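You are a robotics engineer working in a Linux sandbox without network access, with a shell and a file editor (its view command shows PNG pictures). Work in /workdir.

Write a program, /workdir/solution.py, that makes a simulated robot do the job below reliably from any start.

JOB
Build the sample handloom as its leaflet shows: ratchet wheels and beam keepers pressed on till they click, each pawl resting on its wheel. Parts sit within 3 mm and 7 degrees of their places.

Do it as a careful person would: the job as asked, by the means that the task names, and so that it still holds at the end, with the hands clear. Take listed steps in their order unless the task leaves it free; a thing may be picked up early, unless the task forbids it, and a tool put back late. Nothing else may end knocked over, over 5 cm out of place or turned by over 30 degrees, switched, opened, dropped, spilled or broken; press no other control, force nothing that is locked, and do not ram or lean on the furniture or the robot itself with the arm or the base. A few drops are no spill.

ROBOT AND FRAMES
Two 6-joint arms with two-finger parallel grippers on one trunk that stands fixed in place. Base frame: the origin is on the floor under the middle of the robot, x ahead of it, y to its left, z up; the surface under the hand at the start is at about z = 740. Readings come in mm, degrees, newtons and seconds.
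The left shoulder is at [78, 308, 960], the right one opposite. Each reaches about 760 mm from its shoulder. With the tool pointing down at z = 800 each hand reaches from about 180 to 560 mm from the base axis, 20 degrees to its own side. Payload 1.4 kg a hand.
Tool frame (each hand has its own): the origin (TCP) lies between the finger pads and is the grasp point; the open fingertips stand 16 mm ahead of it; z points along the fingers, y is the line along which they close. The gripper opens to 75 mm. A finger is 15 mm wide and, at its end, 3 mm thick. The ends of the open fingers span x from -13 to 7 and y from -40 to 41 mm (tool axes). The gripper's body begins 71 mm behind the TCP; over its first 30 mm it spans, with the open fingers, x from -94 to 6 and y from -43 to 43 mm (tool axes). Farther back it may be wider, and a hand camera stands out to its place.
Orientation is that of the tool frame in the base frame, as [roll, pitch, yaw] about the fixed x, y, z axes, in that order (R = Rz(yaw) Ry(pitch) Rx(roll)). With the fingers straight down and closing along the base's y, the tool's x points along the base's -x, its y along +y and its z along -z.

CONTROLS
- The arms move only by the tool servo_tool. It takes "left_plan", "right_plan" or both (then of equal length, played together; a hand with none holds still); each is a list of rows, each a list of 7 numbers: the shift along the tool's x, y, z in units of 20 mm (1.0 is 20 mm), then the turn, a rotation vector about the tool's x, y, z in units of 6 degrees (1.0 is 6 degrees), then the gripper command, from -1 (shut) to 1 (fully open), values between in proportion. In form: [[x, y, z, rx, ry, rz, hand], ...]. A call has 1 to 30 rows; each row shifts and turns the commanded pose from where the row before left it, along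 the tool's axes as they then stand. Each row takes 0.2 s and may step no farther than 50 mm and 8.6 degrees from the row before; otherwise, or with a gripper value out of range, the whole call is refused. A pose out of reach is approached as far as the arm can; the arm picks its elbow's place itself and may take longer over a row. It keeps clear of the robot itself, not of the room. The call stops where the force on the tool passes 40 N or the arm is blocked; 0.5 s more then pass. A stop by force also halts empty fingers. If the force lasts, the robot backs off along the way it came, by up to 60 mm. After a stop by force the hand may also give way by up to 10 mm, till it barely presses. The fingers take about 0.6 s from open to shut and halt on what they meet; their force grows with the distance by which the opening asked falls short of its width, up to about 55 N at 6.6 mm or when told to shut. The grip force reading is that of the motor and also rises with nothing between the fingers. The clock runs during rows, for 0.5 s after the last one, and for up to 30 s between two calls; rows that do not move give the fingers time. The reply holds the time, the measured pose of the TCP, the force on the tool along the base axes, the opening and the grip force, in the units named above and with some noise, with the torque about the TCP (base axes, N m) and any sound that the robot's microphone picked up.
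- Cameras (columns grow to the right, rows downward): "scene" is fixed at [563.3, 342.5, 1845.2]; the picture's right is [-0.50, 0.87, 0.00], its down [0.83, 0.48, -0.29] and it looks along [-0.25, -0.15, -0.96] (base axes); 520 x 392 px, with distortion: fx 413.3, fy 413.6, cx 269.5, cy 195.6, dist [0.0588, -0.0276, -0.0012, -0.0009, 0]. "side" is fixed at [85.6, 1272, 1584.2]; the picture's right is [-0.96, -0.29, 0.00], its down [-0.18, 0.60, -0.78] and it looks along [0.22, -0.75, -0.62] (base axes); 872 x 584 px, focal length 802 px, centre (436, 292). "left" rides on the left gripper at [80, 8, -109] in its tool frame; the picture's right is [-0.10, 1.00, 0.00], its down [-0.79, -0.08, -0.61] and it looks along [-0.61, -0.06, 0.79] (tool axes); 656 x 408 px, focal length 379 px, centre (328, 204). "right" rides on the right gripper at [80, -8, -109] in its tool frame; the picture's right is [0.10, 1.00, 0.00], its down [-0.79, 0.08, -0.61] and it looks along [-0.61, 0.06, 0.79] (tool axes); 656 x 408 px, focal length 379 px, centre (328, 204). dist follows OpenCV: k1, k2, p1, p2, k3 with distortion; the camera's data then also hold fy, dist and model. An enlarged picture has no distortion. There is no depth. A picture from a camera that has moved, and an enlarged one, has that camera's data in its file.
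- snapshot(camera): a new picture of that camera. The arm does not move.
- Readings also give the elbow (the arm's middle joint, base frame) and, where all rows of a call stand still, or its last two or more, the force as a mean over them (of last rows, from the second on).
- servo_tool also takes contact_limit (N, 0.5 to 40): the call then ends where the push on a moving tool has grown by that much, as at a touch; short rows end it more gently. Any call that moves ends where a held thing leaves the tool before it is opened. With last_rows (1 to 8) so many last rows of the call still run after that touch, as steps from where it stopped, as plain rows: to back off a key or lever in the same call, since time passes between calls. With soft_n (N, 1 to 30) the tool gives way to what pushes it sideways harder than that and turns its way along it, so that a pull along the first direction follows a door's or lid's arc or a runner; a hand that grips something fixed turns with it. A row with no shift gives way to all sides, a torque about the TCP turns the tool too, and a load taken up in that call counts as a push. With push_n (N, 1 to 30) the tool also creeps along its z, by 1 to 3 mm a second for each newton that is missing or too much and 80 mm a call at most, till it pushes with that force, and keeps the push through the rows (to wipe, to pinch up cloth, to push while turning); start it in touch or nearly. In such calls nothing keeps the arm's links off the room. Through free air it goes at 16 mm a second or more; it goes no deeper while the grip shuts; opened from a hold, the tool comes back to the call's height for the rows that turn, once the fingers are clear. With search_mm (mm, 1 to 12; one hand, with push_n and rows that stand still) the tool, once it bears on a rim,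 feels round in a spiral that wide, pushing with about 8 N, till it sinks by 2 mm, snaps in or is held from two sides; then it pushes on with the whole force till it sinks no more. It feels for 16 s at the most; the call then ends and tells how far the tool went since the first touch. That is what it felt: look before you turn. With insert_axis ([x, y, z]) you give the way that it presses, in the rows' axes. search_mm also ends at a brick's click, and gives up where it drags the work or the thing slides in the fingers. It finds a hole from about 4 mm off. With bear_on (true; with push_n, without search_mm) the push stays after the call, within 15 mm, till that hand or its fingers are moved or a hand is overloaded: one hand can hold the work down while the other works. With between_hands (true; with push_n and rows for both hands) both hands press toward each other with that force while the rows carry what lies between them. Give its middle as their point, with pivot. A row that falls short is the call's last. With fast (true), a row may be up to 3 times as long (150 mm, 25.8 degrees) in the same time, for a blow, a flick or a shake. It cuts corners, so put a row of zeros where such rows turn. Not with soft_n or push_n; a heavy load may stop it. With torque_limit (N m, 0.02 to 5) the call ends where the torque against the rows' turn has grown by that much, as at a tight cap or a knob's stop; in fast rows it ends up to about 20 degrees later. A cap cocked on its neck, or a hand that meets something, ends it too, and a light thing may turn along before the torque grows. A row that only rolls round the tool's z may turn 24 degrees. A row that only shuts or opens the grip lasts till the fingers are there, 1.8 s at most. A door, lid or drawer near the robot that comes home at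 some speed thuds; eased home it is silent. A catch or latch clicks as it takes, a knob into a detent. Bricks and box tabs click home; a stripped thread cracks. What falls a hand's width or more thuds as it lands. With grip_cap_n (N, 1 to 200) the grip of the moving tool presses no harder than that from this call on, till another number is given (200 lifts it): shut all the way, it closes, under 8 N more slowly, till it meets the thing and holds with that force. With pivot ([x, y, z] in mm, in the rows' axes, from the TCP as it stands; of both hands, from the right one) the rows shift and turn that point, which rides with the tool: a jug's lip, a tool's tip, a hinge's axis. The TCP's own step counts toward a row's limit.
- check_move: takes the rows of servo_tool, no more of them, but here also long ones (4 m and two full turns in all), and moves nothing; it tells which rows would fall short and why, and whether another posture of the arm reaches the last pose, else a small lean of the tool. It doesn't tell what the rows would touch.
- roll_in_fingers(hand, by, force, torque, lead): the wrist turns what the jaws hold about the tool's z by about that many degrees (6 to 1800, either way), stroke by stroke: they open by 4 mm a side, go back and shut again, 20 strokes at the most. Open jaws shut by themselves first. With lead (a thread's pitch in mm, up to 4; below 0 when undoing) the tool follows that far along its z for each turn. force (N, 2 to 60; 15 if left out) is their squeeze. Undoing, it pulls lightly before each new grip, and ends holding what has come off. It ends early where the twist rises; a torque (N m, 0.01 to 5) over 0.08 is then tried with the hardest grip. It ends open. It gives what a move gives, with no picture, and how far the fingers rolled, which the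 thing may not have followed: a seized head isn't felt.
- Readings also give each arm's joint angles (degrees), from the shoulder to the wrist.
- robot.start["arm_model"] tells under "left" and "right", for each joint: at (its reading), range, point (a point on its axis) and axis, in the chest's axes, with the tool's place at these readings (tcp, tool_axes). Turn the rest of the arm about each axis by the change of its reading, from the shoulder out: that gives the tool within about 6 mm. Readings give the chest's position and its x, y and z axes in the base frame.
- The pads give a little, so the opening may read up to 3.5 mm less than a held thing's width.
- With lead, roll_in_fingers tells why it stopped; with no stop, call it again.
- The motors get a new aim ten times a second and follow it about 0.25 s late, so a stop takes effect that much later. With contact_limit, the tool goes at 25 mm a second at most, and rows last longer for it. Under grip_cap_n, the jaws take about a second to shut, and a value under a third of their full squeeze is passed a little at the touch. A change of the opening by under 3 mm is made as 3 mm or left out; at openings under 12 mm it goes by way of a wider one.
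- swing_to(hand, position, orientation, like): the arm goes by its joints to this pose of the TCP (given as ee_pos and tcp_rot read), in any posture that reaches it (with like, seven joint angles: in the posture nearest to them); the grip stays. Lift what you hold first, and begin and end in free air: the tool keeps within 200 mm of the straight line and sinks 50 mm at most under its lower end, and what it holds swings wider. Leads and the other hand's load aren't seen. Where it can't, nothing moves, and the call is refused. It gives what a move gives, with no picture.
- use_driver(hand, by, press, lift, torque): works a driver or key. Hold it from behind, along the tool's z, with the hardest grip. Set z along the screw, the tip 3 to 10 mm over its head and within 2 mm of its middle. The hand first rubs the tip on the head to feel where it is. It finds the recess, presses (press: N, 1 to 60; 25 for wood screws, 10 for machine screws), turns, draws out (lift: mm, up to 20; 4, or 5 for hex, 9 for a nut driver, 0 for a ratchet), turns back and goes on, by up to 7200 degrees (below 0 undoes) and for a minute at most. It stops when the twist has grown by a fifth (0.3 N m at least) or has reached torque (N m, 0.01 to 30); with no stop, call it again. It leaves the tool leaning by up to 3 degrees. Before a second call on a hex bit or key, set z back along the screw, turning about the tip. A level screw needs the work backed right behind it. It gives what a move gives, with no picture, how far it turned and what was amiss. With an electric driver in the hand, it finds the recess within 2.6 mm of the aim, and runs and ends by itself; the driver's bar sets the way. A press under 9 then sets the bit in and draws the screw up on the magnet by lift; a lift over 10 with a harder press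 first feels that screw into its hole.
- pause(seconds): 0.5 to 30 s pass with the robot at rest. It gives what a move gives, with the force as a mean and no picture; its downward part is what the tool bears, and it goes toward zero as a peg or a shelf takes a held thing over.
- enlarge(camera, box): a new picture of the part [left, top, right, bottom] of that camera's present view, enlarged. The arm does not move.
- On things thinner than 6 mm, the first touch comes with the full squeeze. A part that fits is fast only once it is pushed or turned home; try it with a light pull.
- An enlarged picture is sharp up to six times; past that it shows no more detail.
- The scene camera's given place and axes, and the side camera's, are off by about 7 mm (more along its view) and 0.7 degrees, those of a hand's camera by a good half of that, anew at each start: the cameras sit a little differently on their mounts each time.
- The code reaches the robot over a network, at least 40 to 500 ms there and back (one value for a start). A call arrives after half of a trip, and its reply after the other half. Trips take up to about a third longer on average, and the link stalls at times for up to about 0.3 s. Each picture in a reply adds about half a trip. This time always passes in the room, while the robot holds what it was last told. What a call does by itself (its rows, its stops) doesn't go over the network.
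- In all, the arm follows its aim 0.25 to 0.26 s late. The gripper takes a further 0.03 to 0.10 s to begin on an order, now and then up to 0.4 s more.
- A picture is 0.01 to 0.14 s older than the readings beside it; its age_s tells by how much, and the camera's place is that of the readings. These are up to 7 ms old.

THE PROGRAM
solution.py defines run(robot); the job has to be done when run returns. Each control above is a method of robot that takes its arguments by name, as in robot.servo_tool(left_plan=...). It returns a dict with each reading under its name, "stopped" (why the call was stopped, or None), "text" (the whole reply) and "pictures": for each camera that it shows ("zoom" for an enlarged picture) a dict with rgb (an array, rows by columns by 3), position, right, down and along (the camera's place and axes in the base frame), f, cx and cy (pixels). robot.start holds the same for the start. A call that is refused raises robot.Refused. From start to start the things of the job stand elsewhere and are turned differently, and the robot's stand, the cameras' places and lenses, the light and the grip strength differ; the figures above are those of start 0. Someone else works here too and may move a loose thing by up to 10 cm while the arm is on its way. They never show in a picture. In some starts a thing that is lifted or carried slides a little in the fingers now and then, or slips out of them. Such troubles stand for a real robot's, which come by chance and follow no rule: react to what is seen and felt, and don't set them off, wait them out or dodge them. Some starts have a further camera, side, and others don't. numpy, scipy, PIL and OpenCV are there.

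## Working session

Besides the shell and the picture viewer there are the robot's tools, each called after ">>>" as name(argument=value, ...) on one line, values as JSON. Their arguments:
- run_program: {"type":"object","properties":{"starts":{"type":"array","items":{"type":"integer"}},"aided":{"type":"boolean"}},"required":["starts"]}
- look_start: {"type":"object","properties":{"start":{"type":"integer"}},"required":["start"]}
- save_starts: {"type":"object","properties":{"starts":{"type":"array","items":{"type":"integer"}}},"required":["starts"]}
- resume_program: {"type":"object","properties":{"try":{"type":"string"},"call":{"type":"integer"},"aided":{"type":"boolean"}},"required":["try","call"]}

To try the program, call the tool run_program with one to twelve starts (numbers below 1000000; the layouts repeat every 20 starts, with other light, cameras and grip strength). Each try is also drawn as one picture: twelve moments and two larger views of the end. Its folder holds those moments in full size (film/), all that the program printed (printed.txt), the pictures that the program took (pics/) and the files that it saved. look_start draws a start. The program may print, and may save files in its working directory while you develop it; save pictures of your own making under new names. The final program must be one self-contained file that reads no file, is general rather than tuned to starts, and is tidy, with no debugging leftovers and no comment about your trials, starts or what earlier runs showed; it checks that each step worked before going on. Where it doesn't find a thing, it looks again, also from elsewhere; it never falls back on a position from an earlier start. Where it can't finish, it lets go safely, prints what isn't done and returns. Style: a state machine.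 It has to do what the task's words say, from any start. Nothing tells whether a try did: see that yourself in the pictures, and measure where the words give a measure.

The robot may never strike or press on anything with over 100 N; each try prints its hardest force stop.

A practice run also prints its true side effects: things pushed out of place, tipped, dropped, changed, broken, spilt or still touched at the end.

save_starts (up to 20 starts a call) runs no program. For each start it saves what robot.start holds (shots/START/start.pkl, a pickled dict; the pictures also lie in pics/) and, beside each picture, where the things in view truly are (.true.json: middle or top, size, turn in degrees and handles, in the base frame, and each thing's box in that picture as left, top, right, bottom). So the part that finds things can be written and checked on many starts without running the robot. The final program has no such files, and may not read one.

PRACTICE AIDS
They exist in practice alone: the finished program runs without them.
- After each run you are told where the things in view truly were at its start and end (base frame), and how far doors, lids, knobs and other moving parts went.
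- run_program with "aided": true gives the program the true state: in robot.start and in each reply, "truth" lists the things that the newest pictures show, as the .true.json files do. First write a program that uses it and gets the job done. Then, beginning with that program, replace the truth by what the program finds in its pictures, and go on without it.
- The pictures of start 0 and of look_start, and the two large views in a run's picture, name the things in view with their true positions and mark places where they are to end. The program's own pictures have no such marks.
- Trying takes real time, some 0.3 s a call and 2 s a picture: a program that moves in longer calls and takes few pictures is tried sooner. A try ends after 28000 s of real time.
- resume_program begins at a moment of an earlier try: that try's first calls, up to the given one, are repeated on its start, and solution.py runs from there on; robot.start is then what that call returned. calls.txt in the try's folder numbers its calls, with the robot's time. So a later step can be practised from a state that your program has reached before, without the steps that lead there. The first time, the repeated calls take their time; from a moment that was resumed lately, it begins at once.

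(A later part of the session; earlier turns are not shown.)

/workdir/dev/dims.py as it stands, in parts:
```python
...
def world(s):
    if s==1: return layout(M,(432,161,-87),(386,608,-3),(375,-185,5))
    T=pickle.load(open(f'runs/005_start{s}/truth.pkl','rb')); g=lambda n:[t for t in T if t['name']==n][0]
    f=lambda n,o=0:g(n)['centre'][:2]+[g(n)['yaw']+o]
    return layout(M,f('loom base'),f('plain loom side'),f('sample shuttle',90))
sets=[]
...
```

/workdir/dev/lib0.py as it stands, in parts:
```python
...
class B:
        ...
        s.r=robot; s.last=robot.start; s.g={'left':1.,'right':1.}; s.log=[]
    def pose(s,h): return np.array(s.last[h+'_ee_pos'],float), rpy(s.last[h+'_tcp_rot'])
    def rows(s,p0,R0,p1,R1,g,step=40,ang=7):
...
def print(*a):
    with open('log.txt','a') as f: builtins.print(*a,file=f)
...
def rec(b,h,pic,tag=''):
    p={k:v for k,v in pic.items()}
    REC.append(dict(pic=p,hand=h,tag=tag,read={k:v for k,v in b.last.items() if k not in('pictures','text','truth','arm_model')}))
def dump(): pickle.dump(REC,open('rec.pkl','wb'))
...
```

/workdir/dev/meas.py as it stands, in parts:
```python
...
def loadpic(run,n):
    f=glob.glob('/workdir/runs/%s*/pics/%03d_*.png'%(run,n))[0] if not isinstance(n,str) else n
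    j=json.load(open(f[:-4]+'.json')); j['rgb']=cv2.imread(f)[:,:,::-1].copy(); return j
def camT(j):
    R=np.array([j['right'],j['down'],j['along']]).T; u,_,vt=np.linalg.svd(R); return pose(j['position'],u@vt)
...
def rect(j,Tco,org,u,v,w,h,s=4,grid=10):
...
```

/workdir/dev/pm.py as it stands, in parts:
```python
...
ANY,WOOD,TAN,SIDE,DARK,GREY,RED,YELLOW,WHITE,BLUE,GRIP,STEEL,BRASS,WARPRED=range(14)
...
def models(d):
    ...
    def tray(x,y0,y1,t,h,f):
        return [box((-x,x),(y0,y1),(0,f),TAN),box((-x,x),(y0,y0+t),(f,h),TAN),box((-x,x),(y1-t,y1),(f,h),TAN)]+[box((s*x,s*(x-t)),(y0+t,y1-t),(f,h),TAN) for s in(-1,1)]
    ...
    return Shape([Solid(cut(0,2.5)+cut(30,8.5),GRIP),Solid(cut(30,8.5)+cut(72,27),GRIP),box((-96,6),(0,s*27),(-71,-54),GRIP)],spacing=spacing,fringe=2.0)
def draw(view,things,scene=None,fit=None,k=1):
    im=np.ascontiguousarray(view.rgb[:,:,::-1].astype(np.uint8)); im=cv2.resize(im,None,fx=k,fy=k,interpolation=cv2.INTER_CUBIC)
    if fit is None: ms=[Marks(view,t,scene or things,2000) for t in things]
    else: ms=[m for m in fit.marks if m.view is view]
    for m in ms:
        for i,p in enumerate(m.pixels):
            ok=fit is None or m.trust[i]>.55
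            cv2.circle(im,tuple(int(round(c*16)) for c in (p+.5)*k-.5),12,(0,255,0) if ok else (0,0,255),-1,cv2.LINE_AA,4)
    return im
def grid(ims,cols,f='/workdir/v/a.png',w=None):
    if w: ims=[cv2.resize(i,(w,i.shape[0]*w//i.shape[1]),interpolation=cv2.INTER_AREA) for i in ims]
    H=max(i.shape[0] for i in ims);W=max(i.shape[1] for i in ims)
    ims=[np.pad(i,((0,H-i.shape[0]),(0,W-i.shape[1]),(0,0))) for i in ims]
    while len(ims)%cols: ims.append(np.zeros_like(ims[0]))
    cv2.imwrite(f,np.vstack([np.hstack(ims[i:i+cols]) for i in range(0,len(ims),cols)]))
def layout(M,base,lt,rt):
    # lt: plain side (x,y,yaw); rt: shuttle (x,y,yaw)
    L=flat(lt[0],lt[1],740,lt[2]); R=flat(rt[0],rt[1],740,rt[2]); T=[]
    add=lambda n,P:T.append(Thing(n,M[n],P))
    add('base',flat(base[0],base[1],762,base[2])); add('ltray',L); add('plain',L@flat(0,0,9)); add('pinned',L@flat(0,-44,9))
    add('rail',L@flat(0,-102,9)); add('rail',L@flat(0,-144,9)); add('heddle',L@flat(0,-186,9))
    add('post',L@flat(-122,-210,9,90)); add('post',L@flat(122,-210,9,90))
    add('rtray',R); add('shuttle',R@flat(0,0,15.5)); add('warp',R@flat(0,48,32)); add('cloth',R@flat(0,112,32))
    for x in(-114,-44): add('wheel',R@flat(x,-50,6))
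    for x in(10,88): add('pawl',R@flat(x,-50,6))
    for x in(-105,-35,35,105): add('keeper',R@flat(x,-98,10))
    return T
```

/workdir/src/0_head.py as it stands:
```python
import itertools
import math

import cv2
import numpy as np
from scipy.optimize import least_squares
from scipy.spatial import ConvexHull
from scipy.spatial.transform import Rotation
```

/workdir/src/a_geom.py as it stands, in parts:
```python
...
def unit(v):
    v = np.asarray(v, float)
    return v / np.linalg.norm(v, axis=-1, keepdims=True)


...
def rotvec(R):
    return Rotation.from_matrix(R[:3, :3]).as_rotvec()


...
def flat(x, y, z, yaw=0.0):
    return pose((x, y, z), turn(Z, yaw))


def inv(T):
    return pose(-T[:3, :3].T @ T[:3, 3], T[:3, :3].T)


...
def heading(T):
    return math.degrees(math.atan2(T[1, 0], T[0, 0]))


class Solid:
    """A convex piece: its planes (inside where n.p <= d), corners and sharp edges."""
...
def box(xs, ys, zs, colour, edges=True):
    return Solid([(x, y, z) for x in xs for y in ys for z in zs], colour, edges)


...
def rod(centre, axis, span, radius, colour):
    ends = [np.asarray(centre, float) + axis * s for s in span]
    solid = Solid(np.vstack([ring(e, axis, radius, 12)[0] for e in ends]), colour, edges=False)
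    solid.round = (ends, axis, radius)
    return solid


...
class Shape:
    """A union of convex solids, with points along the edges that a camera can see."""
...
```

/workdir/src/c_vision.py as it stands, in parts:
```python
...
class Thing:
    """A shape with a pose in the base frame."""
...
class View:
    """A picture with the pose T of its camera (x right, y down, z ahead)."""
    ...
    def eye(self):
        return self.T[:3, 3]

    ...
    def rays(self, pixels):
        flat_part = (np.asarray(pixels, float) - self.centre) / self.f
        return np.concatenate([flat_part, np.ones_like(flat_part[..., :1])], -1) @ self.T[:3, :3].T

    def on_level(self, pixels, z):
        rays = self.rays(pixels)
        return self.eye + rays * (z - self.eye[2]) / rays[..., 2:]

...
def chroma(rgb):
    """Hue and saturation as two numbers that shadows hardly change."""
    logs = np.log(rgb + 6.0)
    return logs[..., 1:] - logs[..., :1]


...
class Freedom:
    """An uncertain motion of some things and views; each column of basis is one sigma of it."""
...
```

View /workdir/v/a.png

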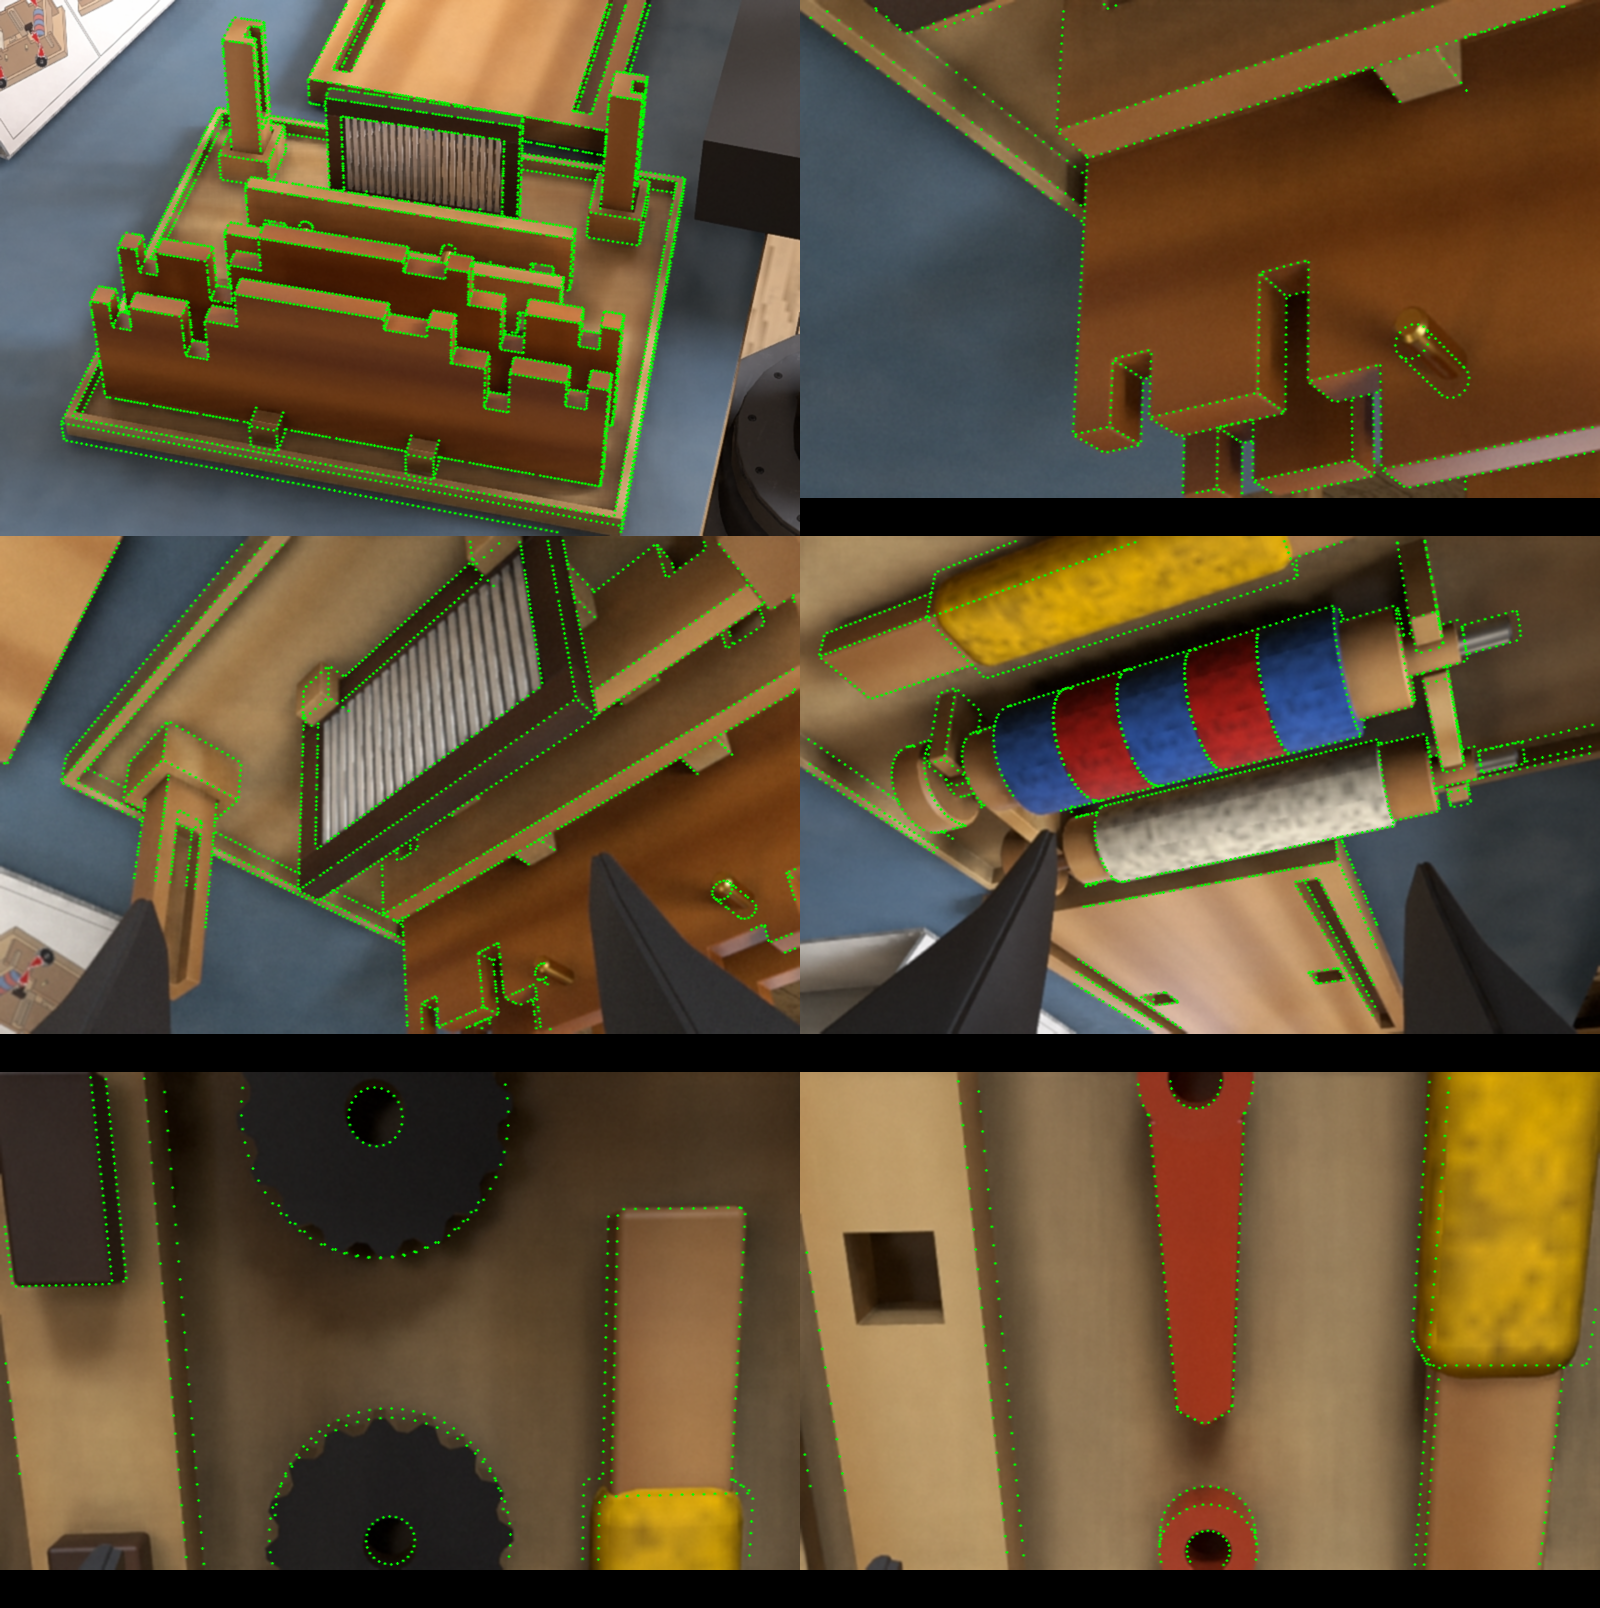

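```bash
cd /workdir; cat > dev/t.py <<'E'
exec(open('dev/meas.py').read()); exec(open('src/c_vision.py').read()); exec(open('dev/pm.py').read())
cols=pickle.load(open('dev/cols.pkl','rb'))
names='ANY,WOOD,TAN,SIDE,DARK,GREY,RED,YELLOW,WHITE,BLUE,GRIP,STEEL,BRASS,WARPRED'.split(',')
for c in sorted(cols):
    x=np.array(cols[c]); ch=chroma(x); med=np.median(ch,0); d=np.linalg.norm(ch-med,axis=1); k=d<np.percentile(d,85)
    w,V=np.linalg.eigh(np.cov(ch[k].T)); print(names[c],len(x),np.median(x,0),med,'sd',np.sqrt(w[::-1]),'dir',V[:,1]*np.sign(V[1,1]),'pct',np.percentile(ch[:,1],[3,15,85,97]))
G=dict(pickle.load(open('dev/goodviews.pkl','rb')))
M=models(json.load(open('dev/D.json'))); W=layout(M,(432,161,-87),(386,608,-3),(375,-185,5))
j=loadpic('004',83); a=rect(j,inv(G['1_83'])@W[13].T,(-30,30,14),X,-Y,60,60,12,5)
j=loadpic('004',92); b=rect(j,inv(G['1_92'])@W[15].T,(-15,60,10),X,-Y,75,80,9,5)
grid([a,b],2)
# platform corners from two fixed cameras
def tri(obs):
    A=np.zeros((3,3));b=np.zeros(3)
    for f,uv in obs:
        j=loadpic(None,f); v=View(j,camT(j)); r=unit(v.rays(uv)); P=np.eye(3)-np.outer(r,r); A+=P; b+=P@v.eye
    return np.linalg.solve(A,b)
j=loadpic(None,'shots/0/pics/000_side.png'); v=View(j,camT(j))
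for z in (860,880,900): print(z,[v.on_level(p,z) for p in ((553,336),(735,370))], v.on_level((551,366),z-50))
j=loadpic(None,'shots/14/pics/000_scene.png'); v=View(j,camT(j))
for z in (860,880,900): print(z,[v.on_level(p,z) for p in ((101,100),(364,122),(111,37))])
E
python3 dev/t.py
```

```text
ANY 9842 [79.74 84.16 87.82] [0.07 0.13] sd [0.12 0.01] dir [0.47 0.88] pct [-0.66 -0.03  0.27  0.31]
WOOD 35829 [146.4   96.71  54.6 ] [-0.38 -0.88] sd [0.15 0.02] dir [0.39 0.92] pct [-1.39 -1.16 -0.73 -0.54]
TAN 39075 [118.35  87.04  56.72] [-0.28 -0.68] sd [0.14 0.02] dir [0.39 0.92] pct [-1.26 -0.93 -0.54 -0.38]
SIDE 26222 [124.05  68.13  30.08] [-0.56 -1.28] sd [0.25 0.04] dir [0.23 0.97] pct [-2.03 -1.62 -0.96 -0.41]
DARK 8883 [68.32 45.99 30.18] [-0.35 -0.67] sd [0.2  0.03] dir [0.38 0.92] pct [-1.09 -0.94 -0.41 -0.27]
GREY 1900 [48.03 41.15 33.92] [-0.14 -0.25] sd [0.21 0.03] dir [0.39 0.92] pct [-1.01 -0.74 -0.13 -0.02]
RED 2204 [168.74  74.91  42.69] [-0.88 -1.34] sd [0.24 0.05] dir [0.51 0.86] pct [-1.93 -1.5  -0.88 -0.67]
YELLOW 1000 [124.52  87.08  10.76] [-0.31 -2.07] sd [0.61 0.08] dir [0.03 1.  ] pct [-3.   -2.62 -0.74 -0.4 ]
WHITE 1618 [193.82 175.84 147.76] [-0.09 -0.23] sd [0.12 0.01] dir [0.48 0.88] pct [-0.88 -0.47 -0.14 -0.08]
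BLUE 2535 [ 50.83  76.6  131.72] [0.31 0.78] sd [0.18 0.02] dir [0.5  0.87] pct [-0.1   0.44  0.98  1.05]
STEEL 1383 [139.01 120.72 103.97] [-0.16 -0.29] sd [0.13 0.02] dir [0.4  0.92] pct [-0.69 -0.5  -0.15 -0.1 ]
BRASS 431 [109.23  66.98  20.79] [-0.46 -1.44] sd [0.31 0.06] dir [0.3  0.96] pct [-2.42 -1.95 -1.1  -0.54]
WARPRED 1828 [156.59  37.96  32.54] [-1.31 -1.47] sd [0.26 0.08] dir [0.56 0.83] pct [-1.97 -1.77 -1.11 -0.85]
860 [array([165.12, 449.4 , 860.  ]), array([-71.28, 447.44, 860.  ])] [162.29 455.16 810.  ]
880 [array([162.93, 472.12, 880.  ]), array([-66.95, 470.21, 880.  ])] [160.31 476.26 830.  ]
900 [array([160.73, 494.83, 900.  ]), array([-62.62, 492.98, 900.  ])] [158.32 497.36 850.  ]
860 [array([ 155.69, -417.27,  860.  ]), array([142.53, 448.47, 860.  ]), array([ -69.27, -421.89,  860.  ])]
880 [array([ 163.24, -406.61,  880.  ]), array([150.31, 443.73, 880.  ]), array([ -57.72, -411.15,  880.  ])]
900 [array([ 170.79, -395.96,  900.  ]), array([158.1, 439. , 900. ]), array([ -46.18, -400.41,  900.  ])]
```

View /workdir/v/a.png

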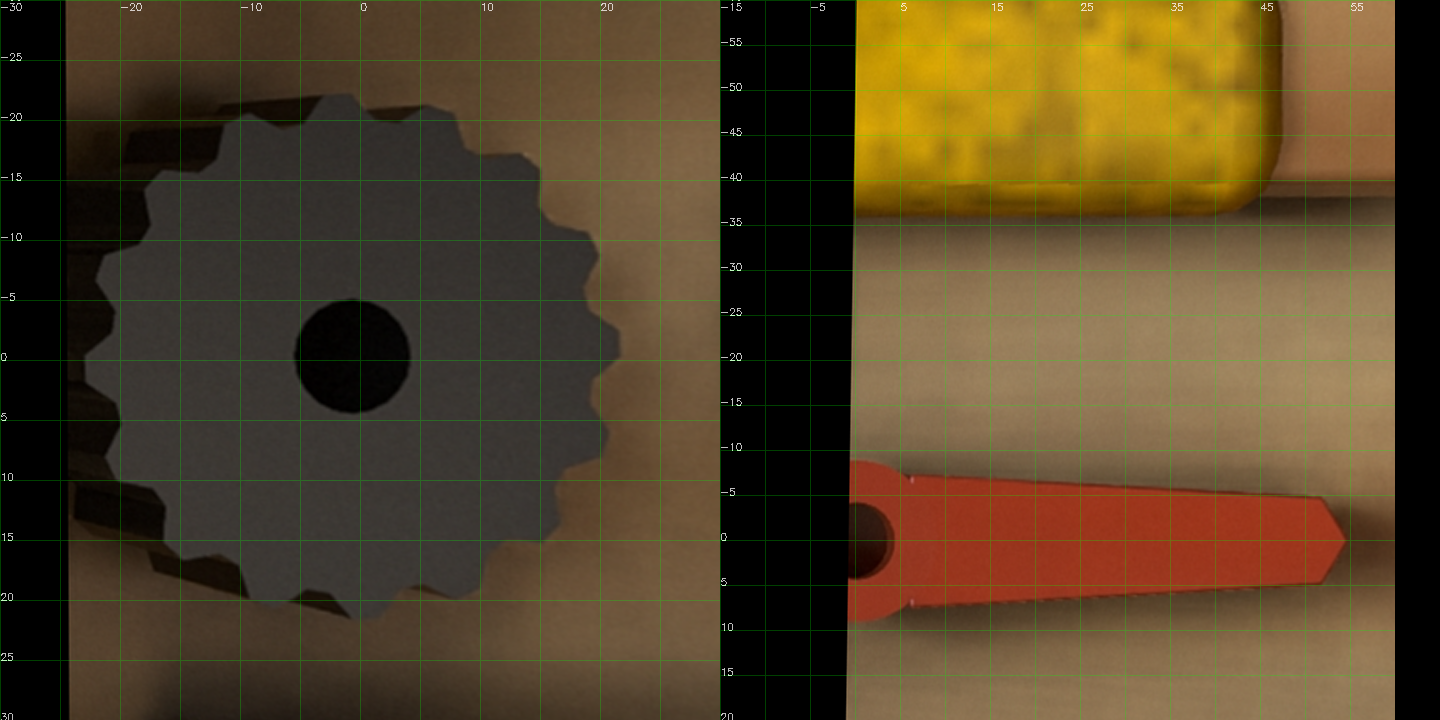

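```bash
cd /workdir; cat > src/b_models.py <<'E'
# ---------------------------------------------------------------- the kit

TABLE = 740.0
ANY, WOOD, TAN, SIDE, BROWN, GREY, RED, YELLOW, WHITE, BLUE, CRIMSON, METAL = range(12)


def tint(green, blue, slant, long, narrow):
    """A colour as an ellipse in the plane of log(G/R) and log(B/R)."""
    way = unit([slant, 1.0])
    return [green, blue, way[0] / long, way[1] / long, way[1] / narrow, -way[0] / narrow]


PALETTE = np.array([
    [0] * 6, tint(-0.38, -0.88, 0.42, 0.42, 0.10), tint(-0.29, -0.70, 0.42, 0.38, 0.10),
    tint(-0.54, -1.25, 0.28, 0.70, 0.15), tint(-0.24, -0.38, 0.45, 0.36, 0.13),
    tint(-0.04, -0.08, 0.45, 0.30, 0.12), tint(-0.92, -1.35, 0.55, 0.50, 0.18),
    tint(-0.28, -2.10, 0.03, 0.90, 0.20), tint(-0.09, -0.22, 0.50, 0.28, 0.10),
    tint(0.35, 0.85, 0.55, 0.45, 0.14), tint(-1.30, -1.45, 0.70, 0.55, 0.22), [0] * 6])

ORIGIN = (0, 0, 0)


def mirrored(make):
    return [make(s) for s in (-1, 1)]


def base_shape():
    """The origin is the middle of the top; x runs along the grooves."""
    deep = (-14, 0)
    solids = [box((-160, 160), (-105, 105), (-22, -14), WOOD), box((-160, 160), (-53.5, 53.5), deep, WOOD)]
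    for s in (-1, 1):
        solids += [box((-160, 160), (s * 91.5, s * 105), deep, WOOD), box((-160, 160), (s * 74.5, s * 78.5), deep, WOOD)]
        solids += mirrored(lambda t: box((t * 145.5, t * 160), (s * 78.5, s * 91.5), deep, WOOD))
        solids += mirrored(lambda t: box((t * 12.5, t * 160), (s * 53.5, s * 74.5), deep, WOOD))
    return Shape(solids)


def comb(xs, half, lows, highs, colour):
    return [box(xs[i:i + 2], (-half, half), zs, colour) for i, zs in enumerate(zip(lows, highs))]


def side_shape(pinned):
    xs = [-145, -133.6, -122.4, -91.6, -78.4, -60, -46.5, -23.5, 60, 78.4, 91.6, 122.4, 133.6, 145]
    tops = [80, 62, 80, 48.6, 80, 105, 97, 105, 80, 48.6, 80, 62, 80]
    pins = mirrored(lambda s: rod((s * 42, 0, 88), Y, (-26, -6), 3.9, METAL)) if pinned else []
    return Shape(comb(xs, 6, [0] * 13, tops, SIDE) + pins)


def beam_shape(yarn):
    """x runs from the steel stub to the knob."""
    core = [((-110, -94.8), 4, METAL), ((-94.8, 92.6), 6, WOOD), ((-77.5, 77.5), 15, WOOD), ((92.6, 107.6), 16.9, WOOD)]
    return Shape([rod(ORIGIN, X, *piece) for piece in core + yarn])


def prism(outline, zs, colour):
    return Solid([(x, y, z) for x, y in outline for z in zs], colour)


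def wheel_shape():
    def corners(k, radius, half):
        return [(radius * math.cos(a), radius * math.sin(a)) for a in np.radians([22.5 * k - half, 22.5 * k + half])]
    teeth = [prism(corners(k, 20, 8) + corners(k, 22, 3.2), (-7, 7), GREY) for k in range(16)]
    core = prism([c for k in range(16) for c in corners(k, 20, 8)], (-7, 7), GREY)
    return Shape([core] + teeth, holes=mirrored(lambda s: ((0, 0, 7 * s), Z, 4.6)), spacing=1.5)


def pawl_shape():
    """The origin is the middle of the hole; x runs to the tip."""
    shank = prism([(4, 7.5), (4, -7.5), (52, 4.8), (52, -4.8), (54.7, 0)], (-5, 5), RED)
    return Shape([rod(ORIGIN, Z, (-5, 5), 9, RED), shank], holes=mirrored(lambda s: ((0, 0, 5 * s), Z, 4.3)), spacing=1.5)


def tray_solids(ys):
    rim = (5.5, 15.5)
    return ([box((-160, 160), ys, (0, 5.5), TAN), box((-160, 160), (ys[0], ys[0] + 5), rim, TAN),
             box((-160, 160), (ys[1] - 5, ys[1]), rim, TAN)]
            + mirrored(lambda s: box((s * 155, s * 160), (ys[0] + 5, ys[1] - 5), rim, TAN)))


def frame_tray_shape():
    solids = tray_solids((-250.5, 35.5))
    for s in (-1, 1):
        solids += [box((s * 37, s * 53), ys, (5.5, 23), TAN)
                   for ys in ((-197, -191.5), (-180.5, -149.5), (-138.5, -107.5), (-96.5, -50.5), (-37.5, -6.5), (6.5, 20))]
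        solids += [box((s * 105.5, s * 139), (-229, -191), (5.5, 27), TAN)]
    return Shape(solids, spacing=3)


def fittings_tray_shape():
    solids = tray_solids((-128, 148)) + [box((-125, 125), (-111.3, -85), (5.5, 26.5), TAN)]
    for ys in ((28, 41.5), (54.5, 105.5), (118.5, 131)):
        solids += mirrored(lambda s: box((s * 81, s * 89), ys, (5.5, 37.5), TAN))
    return Shape(solids, spacing=3)


SHAPES = {
    'base': base_shape(),
    'frame tray': frame_tray_shape(),
    'fittings tray': fittings_tray_shape(),
    'plain side': side_shape(False),
    'pinned side': side_shape(True),
    'rail': Shape(comb([-103, -92, -78, 78, 92, 103], 5, [0, 18, 0, 18, 0], [44] * 5, WOOD)),
    'post': Shape([box((-12, 12), (-10, 10), (0, 34.5), WOOD), box((-12, 12), (-10, 2), (34.5, 110), WOOD)]
                  + mirrored(lambda s: box((s * 5.6, s * 12), (2, 10), (34.5, 110), WOOD))),
    'heddle': Shape([box((-61.5, 61.5), (-5, 5), zs, BROWN) for zs in ((0, 12.5), (77.3, 90))]
                    + mirrored(lambda s: box((s * 52, s * 61.5), (-5, 5), (12.5, 77.3), BROWN))
                    + [box((-55, 55), (-1, 1), (5, 85), METAL, edges=False)]),
    'cloth beam': beam_shape([((-60, 60), 17, WHITE)]),
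    'warp beam': beam_shape([((24 * k - 60, 24 * k - 36), 20, (BLUE, CRIMSON)[k % 2]) for k in range(5)]),
    'shuttle': Shape([box((-100, 100), (-10.8, 10.8), (-5, 5), WOOD),
                      Solid([(s * x, t * y, u * z) for x, y, z in ((53.5, 10.8, 6.5), (50.5, 13.5, 6.5), (50.5, 10.8, 9.5))
                             for s in (-1, 1) for t in (-1, 1) for u in (-1, 1)], YELLOW)]),
    'wheel': wheel_shape(),
    'pawl': pawl_shape(),
    'keeper': Shape([box((-15, 15), (-7.5, 7.5), (0, 12), BROWN), box((-6, 6), (-6, 6), (-17, 0), BROWN)], spacing=1.0),
}

# Where the parts are packed, in the frame of their tray.
PACKING = {
    'frame tray': [('plain side', flat(0, 0, 9)), ('pinned side', flat(0, -44, 9)), ('rail', flat(0, -102, 9)),
                   ('rail', flat(0, -144, 9)), ('heddle', flat(0, -186, 9)),
                   ('post', flat(-122, -210, 9, 90)), ('post', flat(122, -210, 9, 90))],
    'fittings tray': [('cloth beam', flat(0, 112, 32)), ('warp beam', flat(0, 48, 32)), ('shuttle', flat(0, 0, 15.5))]
    + [('wheel', flat(x, -50, 13)) for x in (-115, -45)] + [('pawl', flat(x, -50, 11)) for x in (8, 86)]
    + [('keeper', flat(x, -98, 27)) for x in (-105, -35, 35, 105)],
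}


def finger_shape(s):
    """In the tool's axes, with the pad on the plane y = 0."""
    def cut(back, thick):
        return [(x, s * y, 16 - back) for x in (6, -5.5 - 0.86 * back) for y in (0, thick)]
    return Shape([Solid(cut(0, 2.5) + cut(30, 8.5), GREY), Solid(cut(30, 8.5) + cut(72, 27), GREY),
                  box((-96, 6), (0, s * 27), (-71, -54), GREY, edges=False)], spacing=1.5, fringe=1.5)


FINGERS = mirrored(finger_shape)


E
cat > dev/env.py <<'E'
import json,glob,pickle,sys,time,os
os.environ.setdefault('OPENBLAS_NUM_THREADS','1')
exec(open('/workdir/dev/meas.py').read())
for _f in sorted(glob.glob('/workdir/src/[b-y]_*.py')): exec(compile(open(_f).read(),_f,'exec'))
_s=open('/workdir/dev/pm.py').read(); exec(_s[_s.index('def draw'):_s.index('def layout')])
def kit(base,lt,rt):
    W=[Thing('base',SHAPES['base'],flat(base[0],base[1],762,base[2]))]
    for n,p in(('frame tray',lt),('fittings tray',rt)):
        T=flat(p[0],p[1],740,p[2]); W.append(Thing(n,SHAPES[n],T)); W+=[Thing(k,SHAPES[k],T@P) for k,P in PACKING[n]]
    return W
def truth(s):
    seen={}
    for f in glob.glob(f'/workdir/shots/{s%20}/pics/*.true.json'):
        for t in json.load(open(f))['things']: seen[(t['name'],tuple(t['centre']))]=t
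    return list(seen.values())
def true_kit(s):
    T=truth(s); g=lambda n:[t for t in T if t['name']==n][0]; f=lambda n,o=0:g(n)['centre'][:2]+[g(n)['yaw']+o]
    return kit(f('loom base'),f('plain loom side'),f('sample shuttle',90))
def read_pose(r,h): return pose(r[h+'_ee_pos'],Rotation.from_euler('xyz',r[h+'_tcp_rot'],degrees=True).as_matrix())
E
cat > dev/arm1.py <<'E'
exec(open('dev/env.py').read())
W=true_kit(0)[:-4]
vs=[]
for n in range(7,15):
    j=loadpic('005_start0',n); vs.append(View(j,camT(j)))
grp=lambda a,b:Freedom(W[a:b],W[a].T[:3,3],(.7,.7,0),(0,0,.4))
f=Fit(vs,W,W,[Freedom(vs[:4],vs[0].eye,7,.7),Freedom(vs[4:],vs[4].eye,7,.7),grp(0,1),grp(1,9),grp(9,30)],most=80)
print([(w.name,w.T[:2,3],round(heading(w.T),2)) for w in (W[0],W[1],W[9])])
R=pickle.load(open('runs/006_start0/rec.pkl','rb')); out=[]; ims=[]
for r in R:
    if r['tag'] not in('arm','back'): continue
    h=r['hand']; v=View(r['pic'],camT(r['pic'])); T0=v.T.copy(); Tt=read_pose(r['read'],h)
    F=[Thing('finger',FINGERS[k],Tt@pose((0,s*37.5,0))) for k,s in enumerate((-1,1))]
    tg=[w for w in W if w.name in('base','frame tray','fittings tray','warp beam','cloth beam','heddle','post','rail')]
    fit=Fit([v],tg,W+F,[Freedom([v]+F,Tt[:3,3],6,3)],starts=100,most=160)
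    fit=Fit([v],tg,W+F,[Freedom([v]+F,Tt[:3,3],3,1.5)],starts=20,most=260)
    sup=sum(fit.support[t]*fit.count[t] for t in tg)/max(1,sum(fit.count.values()))
    Tt2=v.T@inv(T0)@Tt
    E=inv(Tt)@Tt2
    print(h[0],r['tag'],'%.2f'%sup,'world dp',Tt2[:3,3]-Tt[:3,3],'tool rot',np.degrees(rotvec(E)),'q',np.delete(r['read'][h+'_joint angles'],2).round())
    out.append(dict(h=h,tag=r['tag'],sup=sup,cam=v.T,cam0=T0,read=r['read']))
pickle.dump(out,open('dev/arm0.pkl','wb'))
E
time python3 dev/arm1.py
```

```text
[('base', array([345.21, 172.44]), -88.94), ('frame tray', array([324.95, 614.28]), 3.34), ('fittings tray', array([ 351.79, -171.75]), -2.91)]
l arm 0.49 world dp [ 0.69 -5.17 -4.27] tool rot [ 0.6  -4.37  1.5 ] q [ 24.  16.  93.  80. 100. -50.]
l arm 0.78 world dp [ 2.72 -4.82  2.87] tool rot [ 1.08 -3.1   2.45] q [ 10. -11. 125.  58.  83. -29.]
l arm 0.83 world dp [ 1.16 -1.62  3.3 ] tool rot [3.67 0.44 2.16] q [ 14.  11. 102.  75.  89.  40.]
l arm 0.68 world dp [-2.23  2.11  3.2 ] tool rot [3.29 2.03 2.66] q [  3.   8. 108.  69.  77.  71.]
l arm 0.85 world dp [-5.84 -0.93  2.37] tool rot [1.78 2.87 1.41] q [ 32.  -3. 111.  67. 105.  88.]
l back 0.84 world dp [-5.51 -1.16  2.38] tool rot [1.7  2.87 1.36] q [ 32.  -2. 110.  67. 106.  87.]
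l back 0.81 world dp [-6.51 -1.64  2.39] tool rot [1.86 2.86 1.58] q [ 32.  -4. 112.  67. 106.  88.]
l back 0.83 world dp [-5.85 -1.19  2.71] tool rot [1.82 2.85 1.5 ] q [ 32.  -4. 112.  66. 105.  87.]
l back 0.82 world dp [-6.19 -1.83  2.38] tool rot [1.79 2.92 1.59] q [ 33.  -3. 111.  67. 106.  88.]
l back 0.82 world dp [-5.87 -1.38  2.54] tool rot [1.76 2.87 1.45] q [ 33.  -3. 111.  67. 105.  88.]
l back 0.82 world dp [-5.5  -0.93  2.36] tool rot [1.76 2.9  1.37] q [ 33.  -3. 111.  68. 106.  88.]
l arm 0.81 world dp [ 1.38 -3.17  0.33] tool rot [ 3.26 -1.36  1.97] q [ 13.   0. 103.  81.  90.  16.]
l arm 0.72 world dp [ 1.85 -6.92 -1.24] tool rot [ 1.03 -3.33  1.89] q [ 26.  11.  99.  77.  87. -35.]
l arm 0.77 world dp [ -4.24 -10.37   1.47] tool rot [ 0.64 -2.91  1.66] q [ 45. -15. 121.  63.  94. -44.]
l arm 0.77 world dp [-0.78 -9.46  0.32] tool rot [-0.01 -3.25  2.2 ] q [ 28.   4. 106.  71.  85. -51.]
l arm 0.85 world dp [ 1.88 -0.8   0.49] tool rot [ 3.65 -0.36  2.47] q [18. 16. 92. 79. 80. 32.]
l arm 0.84 world dp [ 7.4  -2.11  3.57] tool rot [-2.13 -2.99  3.19] q [-13.  25.  85.  82.  62. -83.]
l arm 0.81 world dp [-3.4  -9.34 -0.83] tool rot [-2.25 -2.62  1.59] q [ 25.  -3.  99.  78.  96. -98.]
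l arm 0.79 world dp [ 2.81 -1.57 -1.02] tool rot [ 2.27 -2.9   2.13] q [  7.  20.  93.  72.  86. -11.]
l arm 0.75 world dp [-3.11 -3.53  3.59] tool rot [2.12 2.11 2.19] q [23. 26. 81. 75. 83. 84.]
l arm 0.80 world dp [-6.84 -1.99  0.26] tool rot [0.89 3.34 1.23] q [ 52.  19.  91.  73. 113.  98.]
l back 0.78 world dp [-6.56 -1.42 -0.16] tool rot [0.82 3.36 1.14] q [ 52.  20.  92.  73. 113.  98.]
l back 0.78 world dp [-7.48 -2.52  0.28] tool rot [0.89 3.33 1.3 ] q [ 52.  19.  92.  73. 113.  98.]
l back 0.79 world dp [-6.22 -1.29 -0.42] tool rot [0.86 3.32 1.06] q [ 52.  19.  92.  73. 113.  98.]
l back 0.78 world dp [-7.52 -2.16 -0.09] tool rot [0.88 3.32 1.28] q [ 52.  20.  92.  73. 113.  98.]
l back 0.78 world dp [-7.52 -2.18  0.09] tool rot [0.89 3.3  1.35] q [ 52.  19.  92.  73. 113.  98.]
l back 0.78 world dp [-6.88 -2.02  0.03] tool rot [0.92 3.35 1.21] q [ 52.  20.  92.  73. 113.  98.]
l arm 0.80 world dp [ 2.54 -3.22  0.12] tool rot [ 3.13 -1.23  2.12] q [26. 17. 88. 76. 90.  7.]
l arm 0.78 world dp [ 2.49 -7.83  0.93] tool rot [ 0.45 -3.34  2.39] q [ 19.   2. 100.  80.  81. -45.]
l arm 0.65 world dp [-2.06 -8.96 -3.32] tool rot [-0.7  -3.94  1.88] q [ 17.   2. 107.  76.  92. -52.]
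l arm 0.76 world dp [ 2.09 -5.46 -0.4 ] tool rot [ 2.38 -2.4   1.94] q [29. 11. 96. 78. 85. -6.]
l arm 0.72 world dp [ 1.19 -6.07  1.69] tool rot [ 2.35 -2.14  1.89] q [ 24.  -4. 110.  63.  97. -13.]
l arm 0.76 world dp [ 2.59 -3.14  1.17] tool rot [ 2.11 -2.78  2.34] q [  8.  -2. 100.  81.  82. -12.]
l arm 0.82 world dp [ 4.21 -2.79 10.03] tool rot [-2.1  -2.44  3.03] q [-19. -24. 127.  65.  62. -87.]
l arm 0.72 world dp [ 2.98 -3.84  0.33] tool rot [ 1.66 -3.14  2.06] q [  9.  -3. 111.  72.  84. -22.]
l arm 0.76 world dp [-6.61 -0.92  0.2 ] tool rot [0.83 3.06 1.08] q [ 49.  12. 101.  65. 113.  95.]
l arm 0.58 world dp [-7.1  -8.69  3.23] tool rot [1.89 1.87 2.31] q [ 24.   5. 109.  62.  77. 100.]
l arm 0.80 world dp [ 1.36 -1.03  0.07] tool rot [ 3.66 -0.04  2.1 ] q [13. 18. 95. 77. 86. 40.]
r arm 0.83 world dp [-5.32  9.7   5.9 ] tool rot [ 1.69 -2.87 -4.18] q [ 60.  16.  85.  60.  91. -10.]
r arm 0.88 world dp [-6.34  8.9   2.95] tool rot [ 1.04 -3.13 -5.38] q [52. 11. 94. 52. 74.  5.]
r arm 0.90 world dp [-4.34  6.9   4.26] tool rot [ 1.49 -2.99 -5.3 ] q [45. 17. 96. 43. 74. -5.]
r arm 0.91 world dp [-7.04  9.23  8.29] tool rot [ 1.56 -3.02 -4.  ] q [ 61.  -4. 117.  35.  97. -10.]
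r arm 0.92 world dp [-2.38  8.63  2.93] tool rot [ 2.23 -2.66 -5.19] q [ 46.  16.  90.  62.  76. -20.]
r back 0.92 world dp [-1.58  7.97  2.65] tool rot [ 2.3  -2.67 -5.1 ] q [ 46.  16.  90.  62.  75. -20.]
r back 0.90 world dp [-2.59  8.37  2.71] tool rot [ 2.24 -2.71 -5.2 ] q [ 47.  16.  90.  62.  76. -20.]
r back 0.91 world dp [-2.13  8.41  2.4 ] tool rot [ 2.26 -2.68 -5.2 ] q [ 46.  17.  90.  62.  76. -20.]
r back 0.92 world dp [-1.34  7.82  2.66] tool rot [ 2.29 -2.67 -5.06] q [ 47.  16.  90.  62.  75. -20.]
r back 0.91 world dp [-2.07  8.29  2.7 ] tool rot [ 2.24 -2.68 -5.16] q [ 46.  16.  90.  62.  76. -20.]
r back 0.92 world dp [-2.11  8.13  2.68] tool rot [ 2.21 -2.63 -5.21] q [ 46.  16.  90.  62.  76. -20.]
r arm 0.85 world dp [0.34 5.84 4.61] tool rot [ 3.58 -1.35 -4.24] q [ 51.  40.  51.  78.  86. -58.]
r arm 0.85 world dp [-1.43  9.53  2.22] tool rot [ 2.67 -2.12 -5.03] q [ 52.  45.  51.  71.  76. -29.]
r arm 0.84 world dp [0.66 6.75 3.88] tool rot [ 3.26 -1.55 -5.61] q [ 36.  13.  94.  59.  67. -46.]
r arm 0.79 world dp [-7.62  8.21  2.18] tool rot [-0.94 -3.03 -4.53] q [55. 32. 65. 67. 86. 37.]
r arm 0.87 world dp [-8.14  8.82  1.15] tool rot [-0.51 -3.12 -4.37] q [59. 41. 61. 63. 88. 30.]
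r arm 0.88 world dp [-1.81 11.92  2.86] tool rot [ 2.91 -1.48 -5.26] q [ 54.  38.  56.  72.  73. -40.]
r arm 0.89 world dp [-2.12 12.8   5.84] tool rot [ 3.41 -1.41 -4.79] q [ 52.  10.  88.  69.  84. -52.]
r arm 0.92 world dp [-1.94  6.73  1.5 ] tool rot [ 2.4  -2.37 -5.67] q [ 39.  29.  74.  66.  67. -23.]
r arm 0.82 world dp [-7.7  11.5   2.67] tool rot [ 1.2  -2.95 -4.43] q [67. 41. 43. 78. 90. -2.]
r arm 0.85 world dp [-6.76 10.61  7.02] tool rot [ 2.23 -2.5  -4.23] q [ 61.  27.  86.  38.  97. -24.]
r back 0.85 world dp [-4.82  9.54  6.9 ] tool rot [ 2.32 -2.39 -4.1 ] q [ 61.  27.  86.  38.  97. -24.]
r back 0.85 world dp [-6.07 10.15  7.32] tool rot [ 2.28 -2.48 -4.15] q [ 61.  25.  87.  39.  97. -24.]
r back 0.85 world dp [-6.41 10.59  7.03] tool rot [ 2.23 -2.49 -4.22] q [ 62.  27.  85.  39.  97. -23.]
r back 0.85 world dp [-5.04  9.76  7.35] tool rot [ 2.27 -2.46 -4.05] q [ 62.  26.  86.  39.  97. -24.]
r back 0.86 world dp [-4.93 10.    7.55] tool rot [ 2.3  -2.4  -4.03] q [ 62.  26.  85.  40.  97. -24.]
r back 0.87 world dp [-5.13  9.75  6.94] tool rot [ 2.34 -2.45 -4.04] q [ 62.  26.  86.  39.  97. -24.]
r arm 0.88 world dp [-1.58 10.65  4.99] tool rot [ 3.34 -1.65 -4.49] q [ 50.  29.  72.  67.  87. -45.]
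r arm 0.89 world dp [-3.19  7.66  2.89] tool rot [ 2.13 -2.7  -5.23] q [ 44.  35.  63.  67.  75. -16.]
r arm 0.81 world dp [-12.23  15.2    4.21] tool rot [-2.73  0.15 -3.41] q [ 59.  46.  46.  79. 102. 101.]
r arm 0.88 world dp [-5.97  9.91  4.57] tool rot [ 1.7  -2.8  -4.59] q [61. 23. 84. 47. 86. -5.]
r arm 0.89 world dp [1.34 5.89 2.9 ] tool rot [ 3.11 -1.29 -6.04] q [ 31.   9. 103.  55.  59. -49.]
r arm 0.89 world dp [1.65 7.49 3.86] tool rot [ 3.6  -0.69 -5.67] q [ 31.  20.  80.  70.  68. -64.]
r arm 0.82 world dp [-6.64  8.77  2.58] tool rot [-0.08 -3.26 -4.43] q [55. 27. 76. 61. 87. 22.]
r arm 0.86 world dp [-5.91 12.38  5.75] tool rot [ 1.88 -2.48 -4.22] q [ 66.  22.  75.  63.  90. -16.]
r arm 0.84 world dp [-9.39 11.38  3.62] tool rot [ 0.86 -3.07 -3.96] q [ 64.  38.  55.  66. 100.   5.]
r arm 0.88 world dp [-3.9  10.09  3.  ] tool rot [ 2.13 -2.38 -5.18] q [ 57.  38.  65.  56.  76. -18.]
r arm 0.86 world dp [-2.63 11.16  4.67] tool rot [ 2.56 -2.18 -4.44] q [ 59.  30.  63.  68.  86. -30.]
real	0m59.815s
user	0m58.395s
sys	0m1.123s
```

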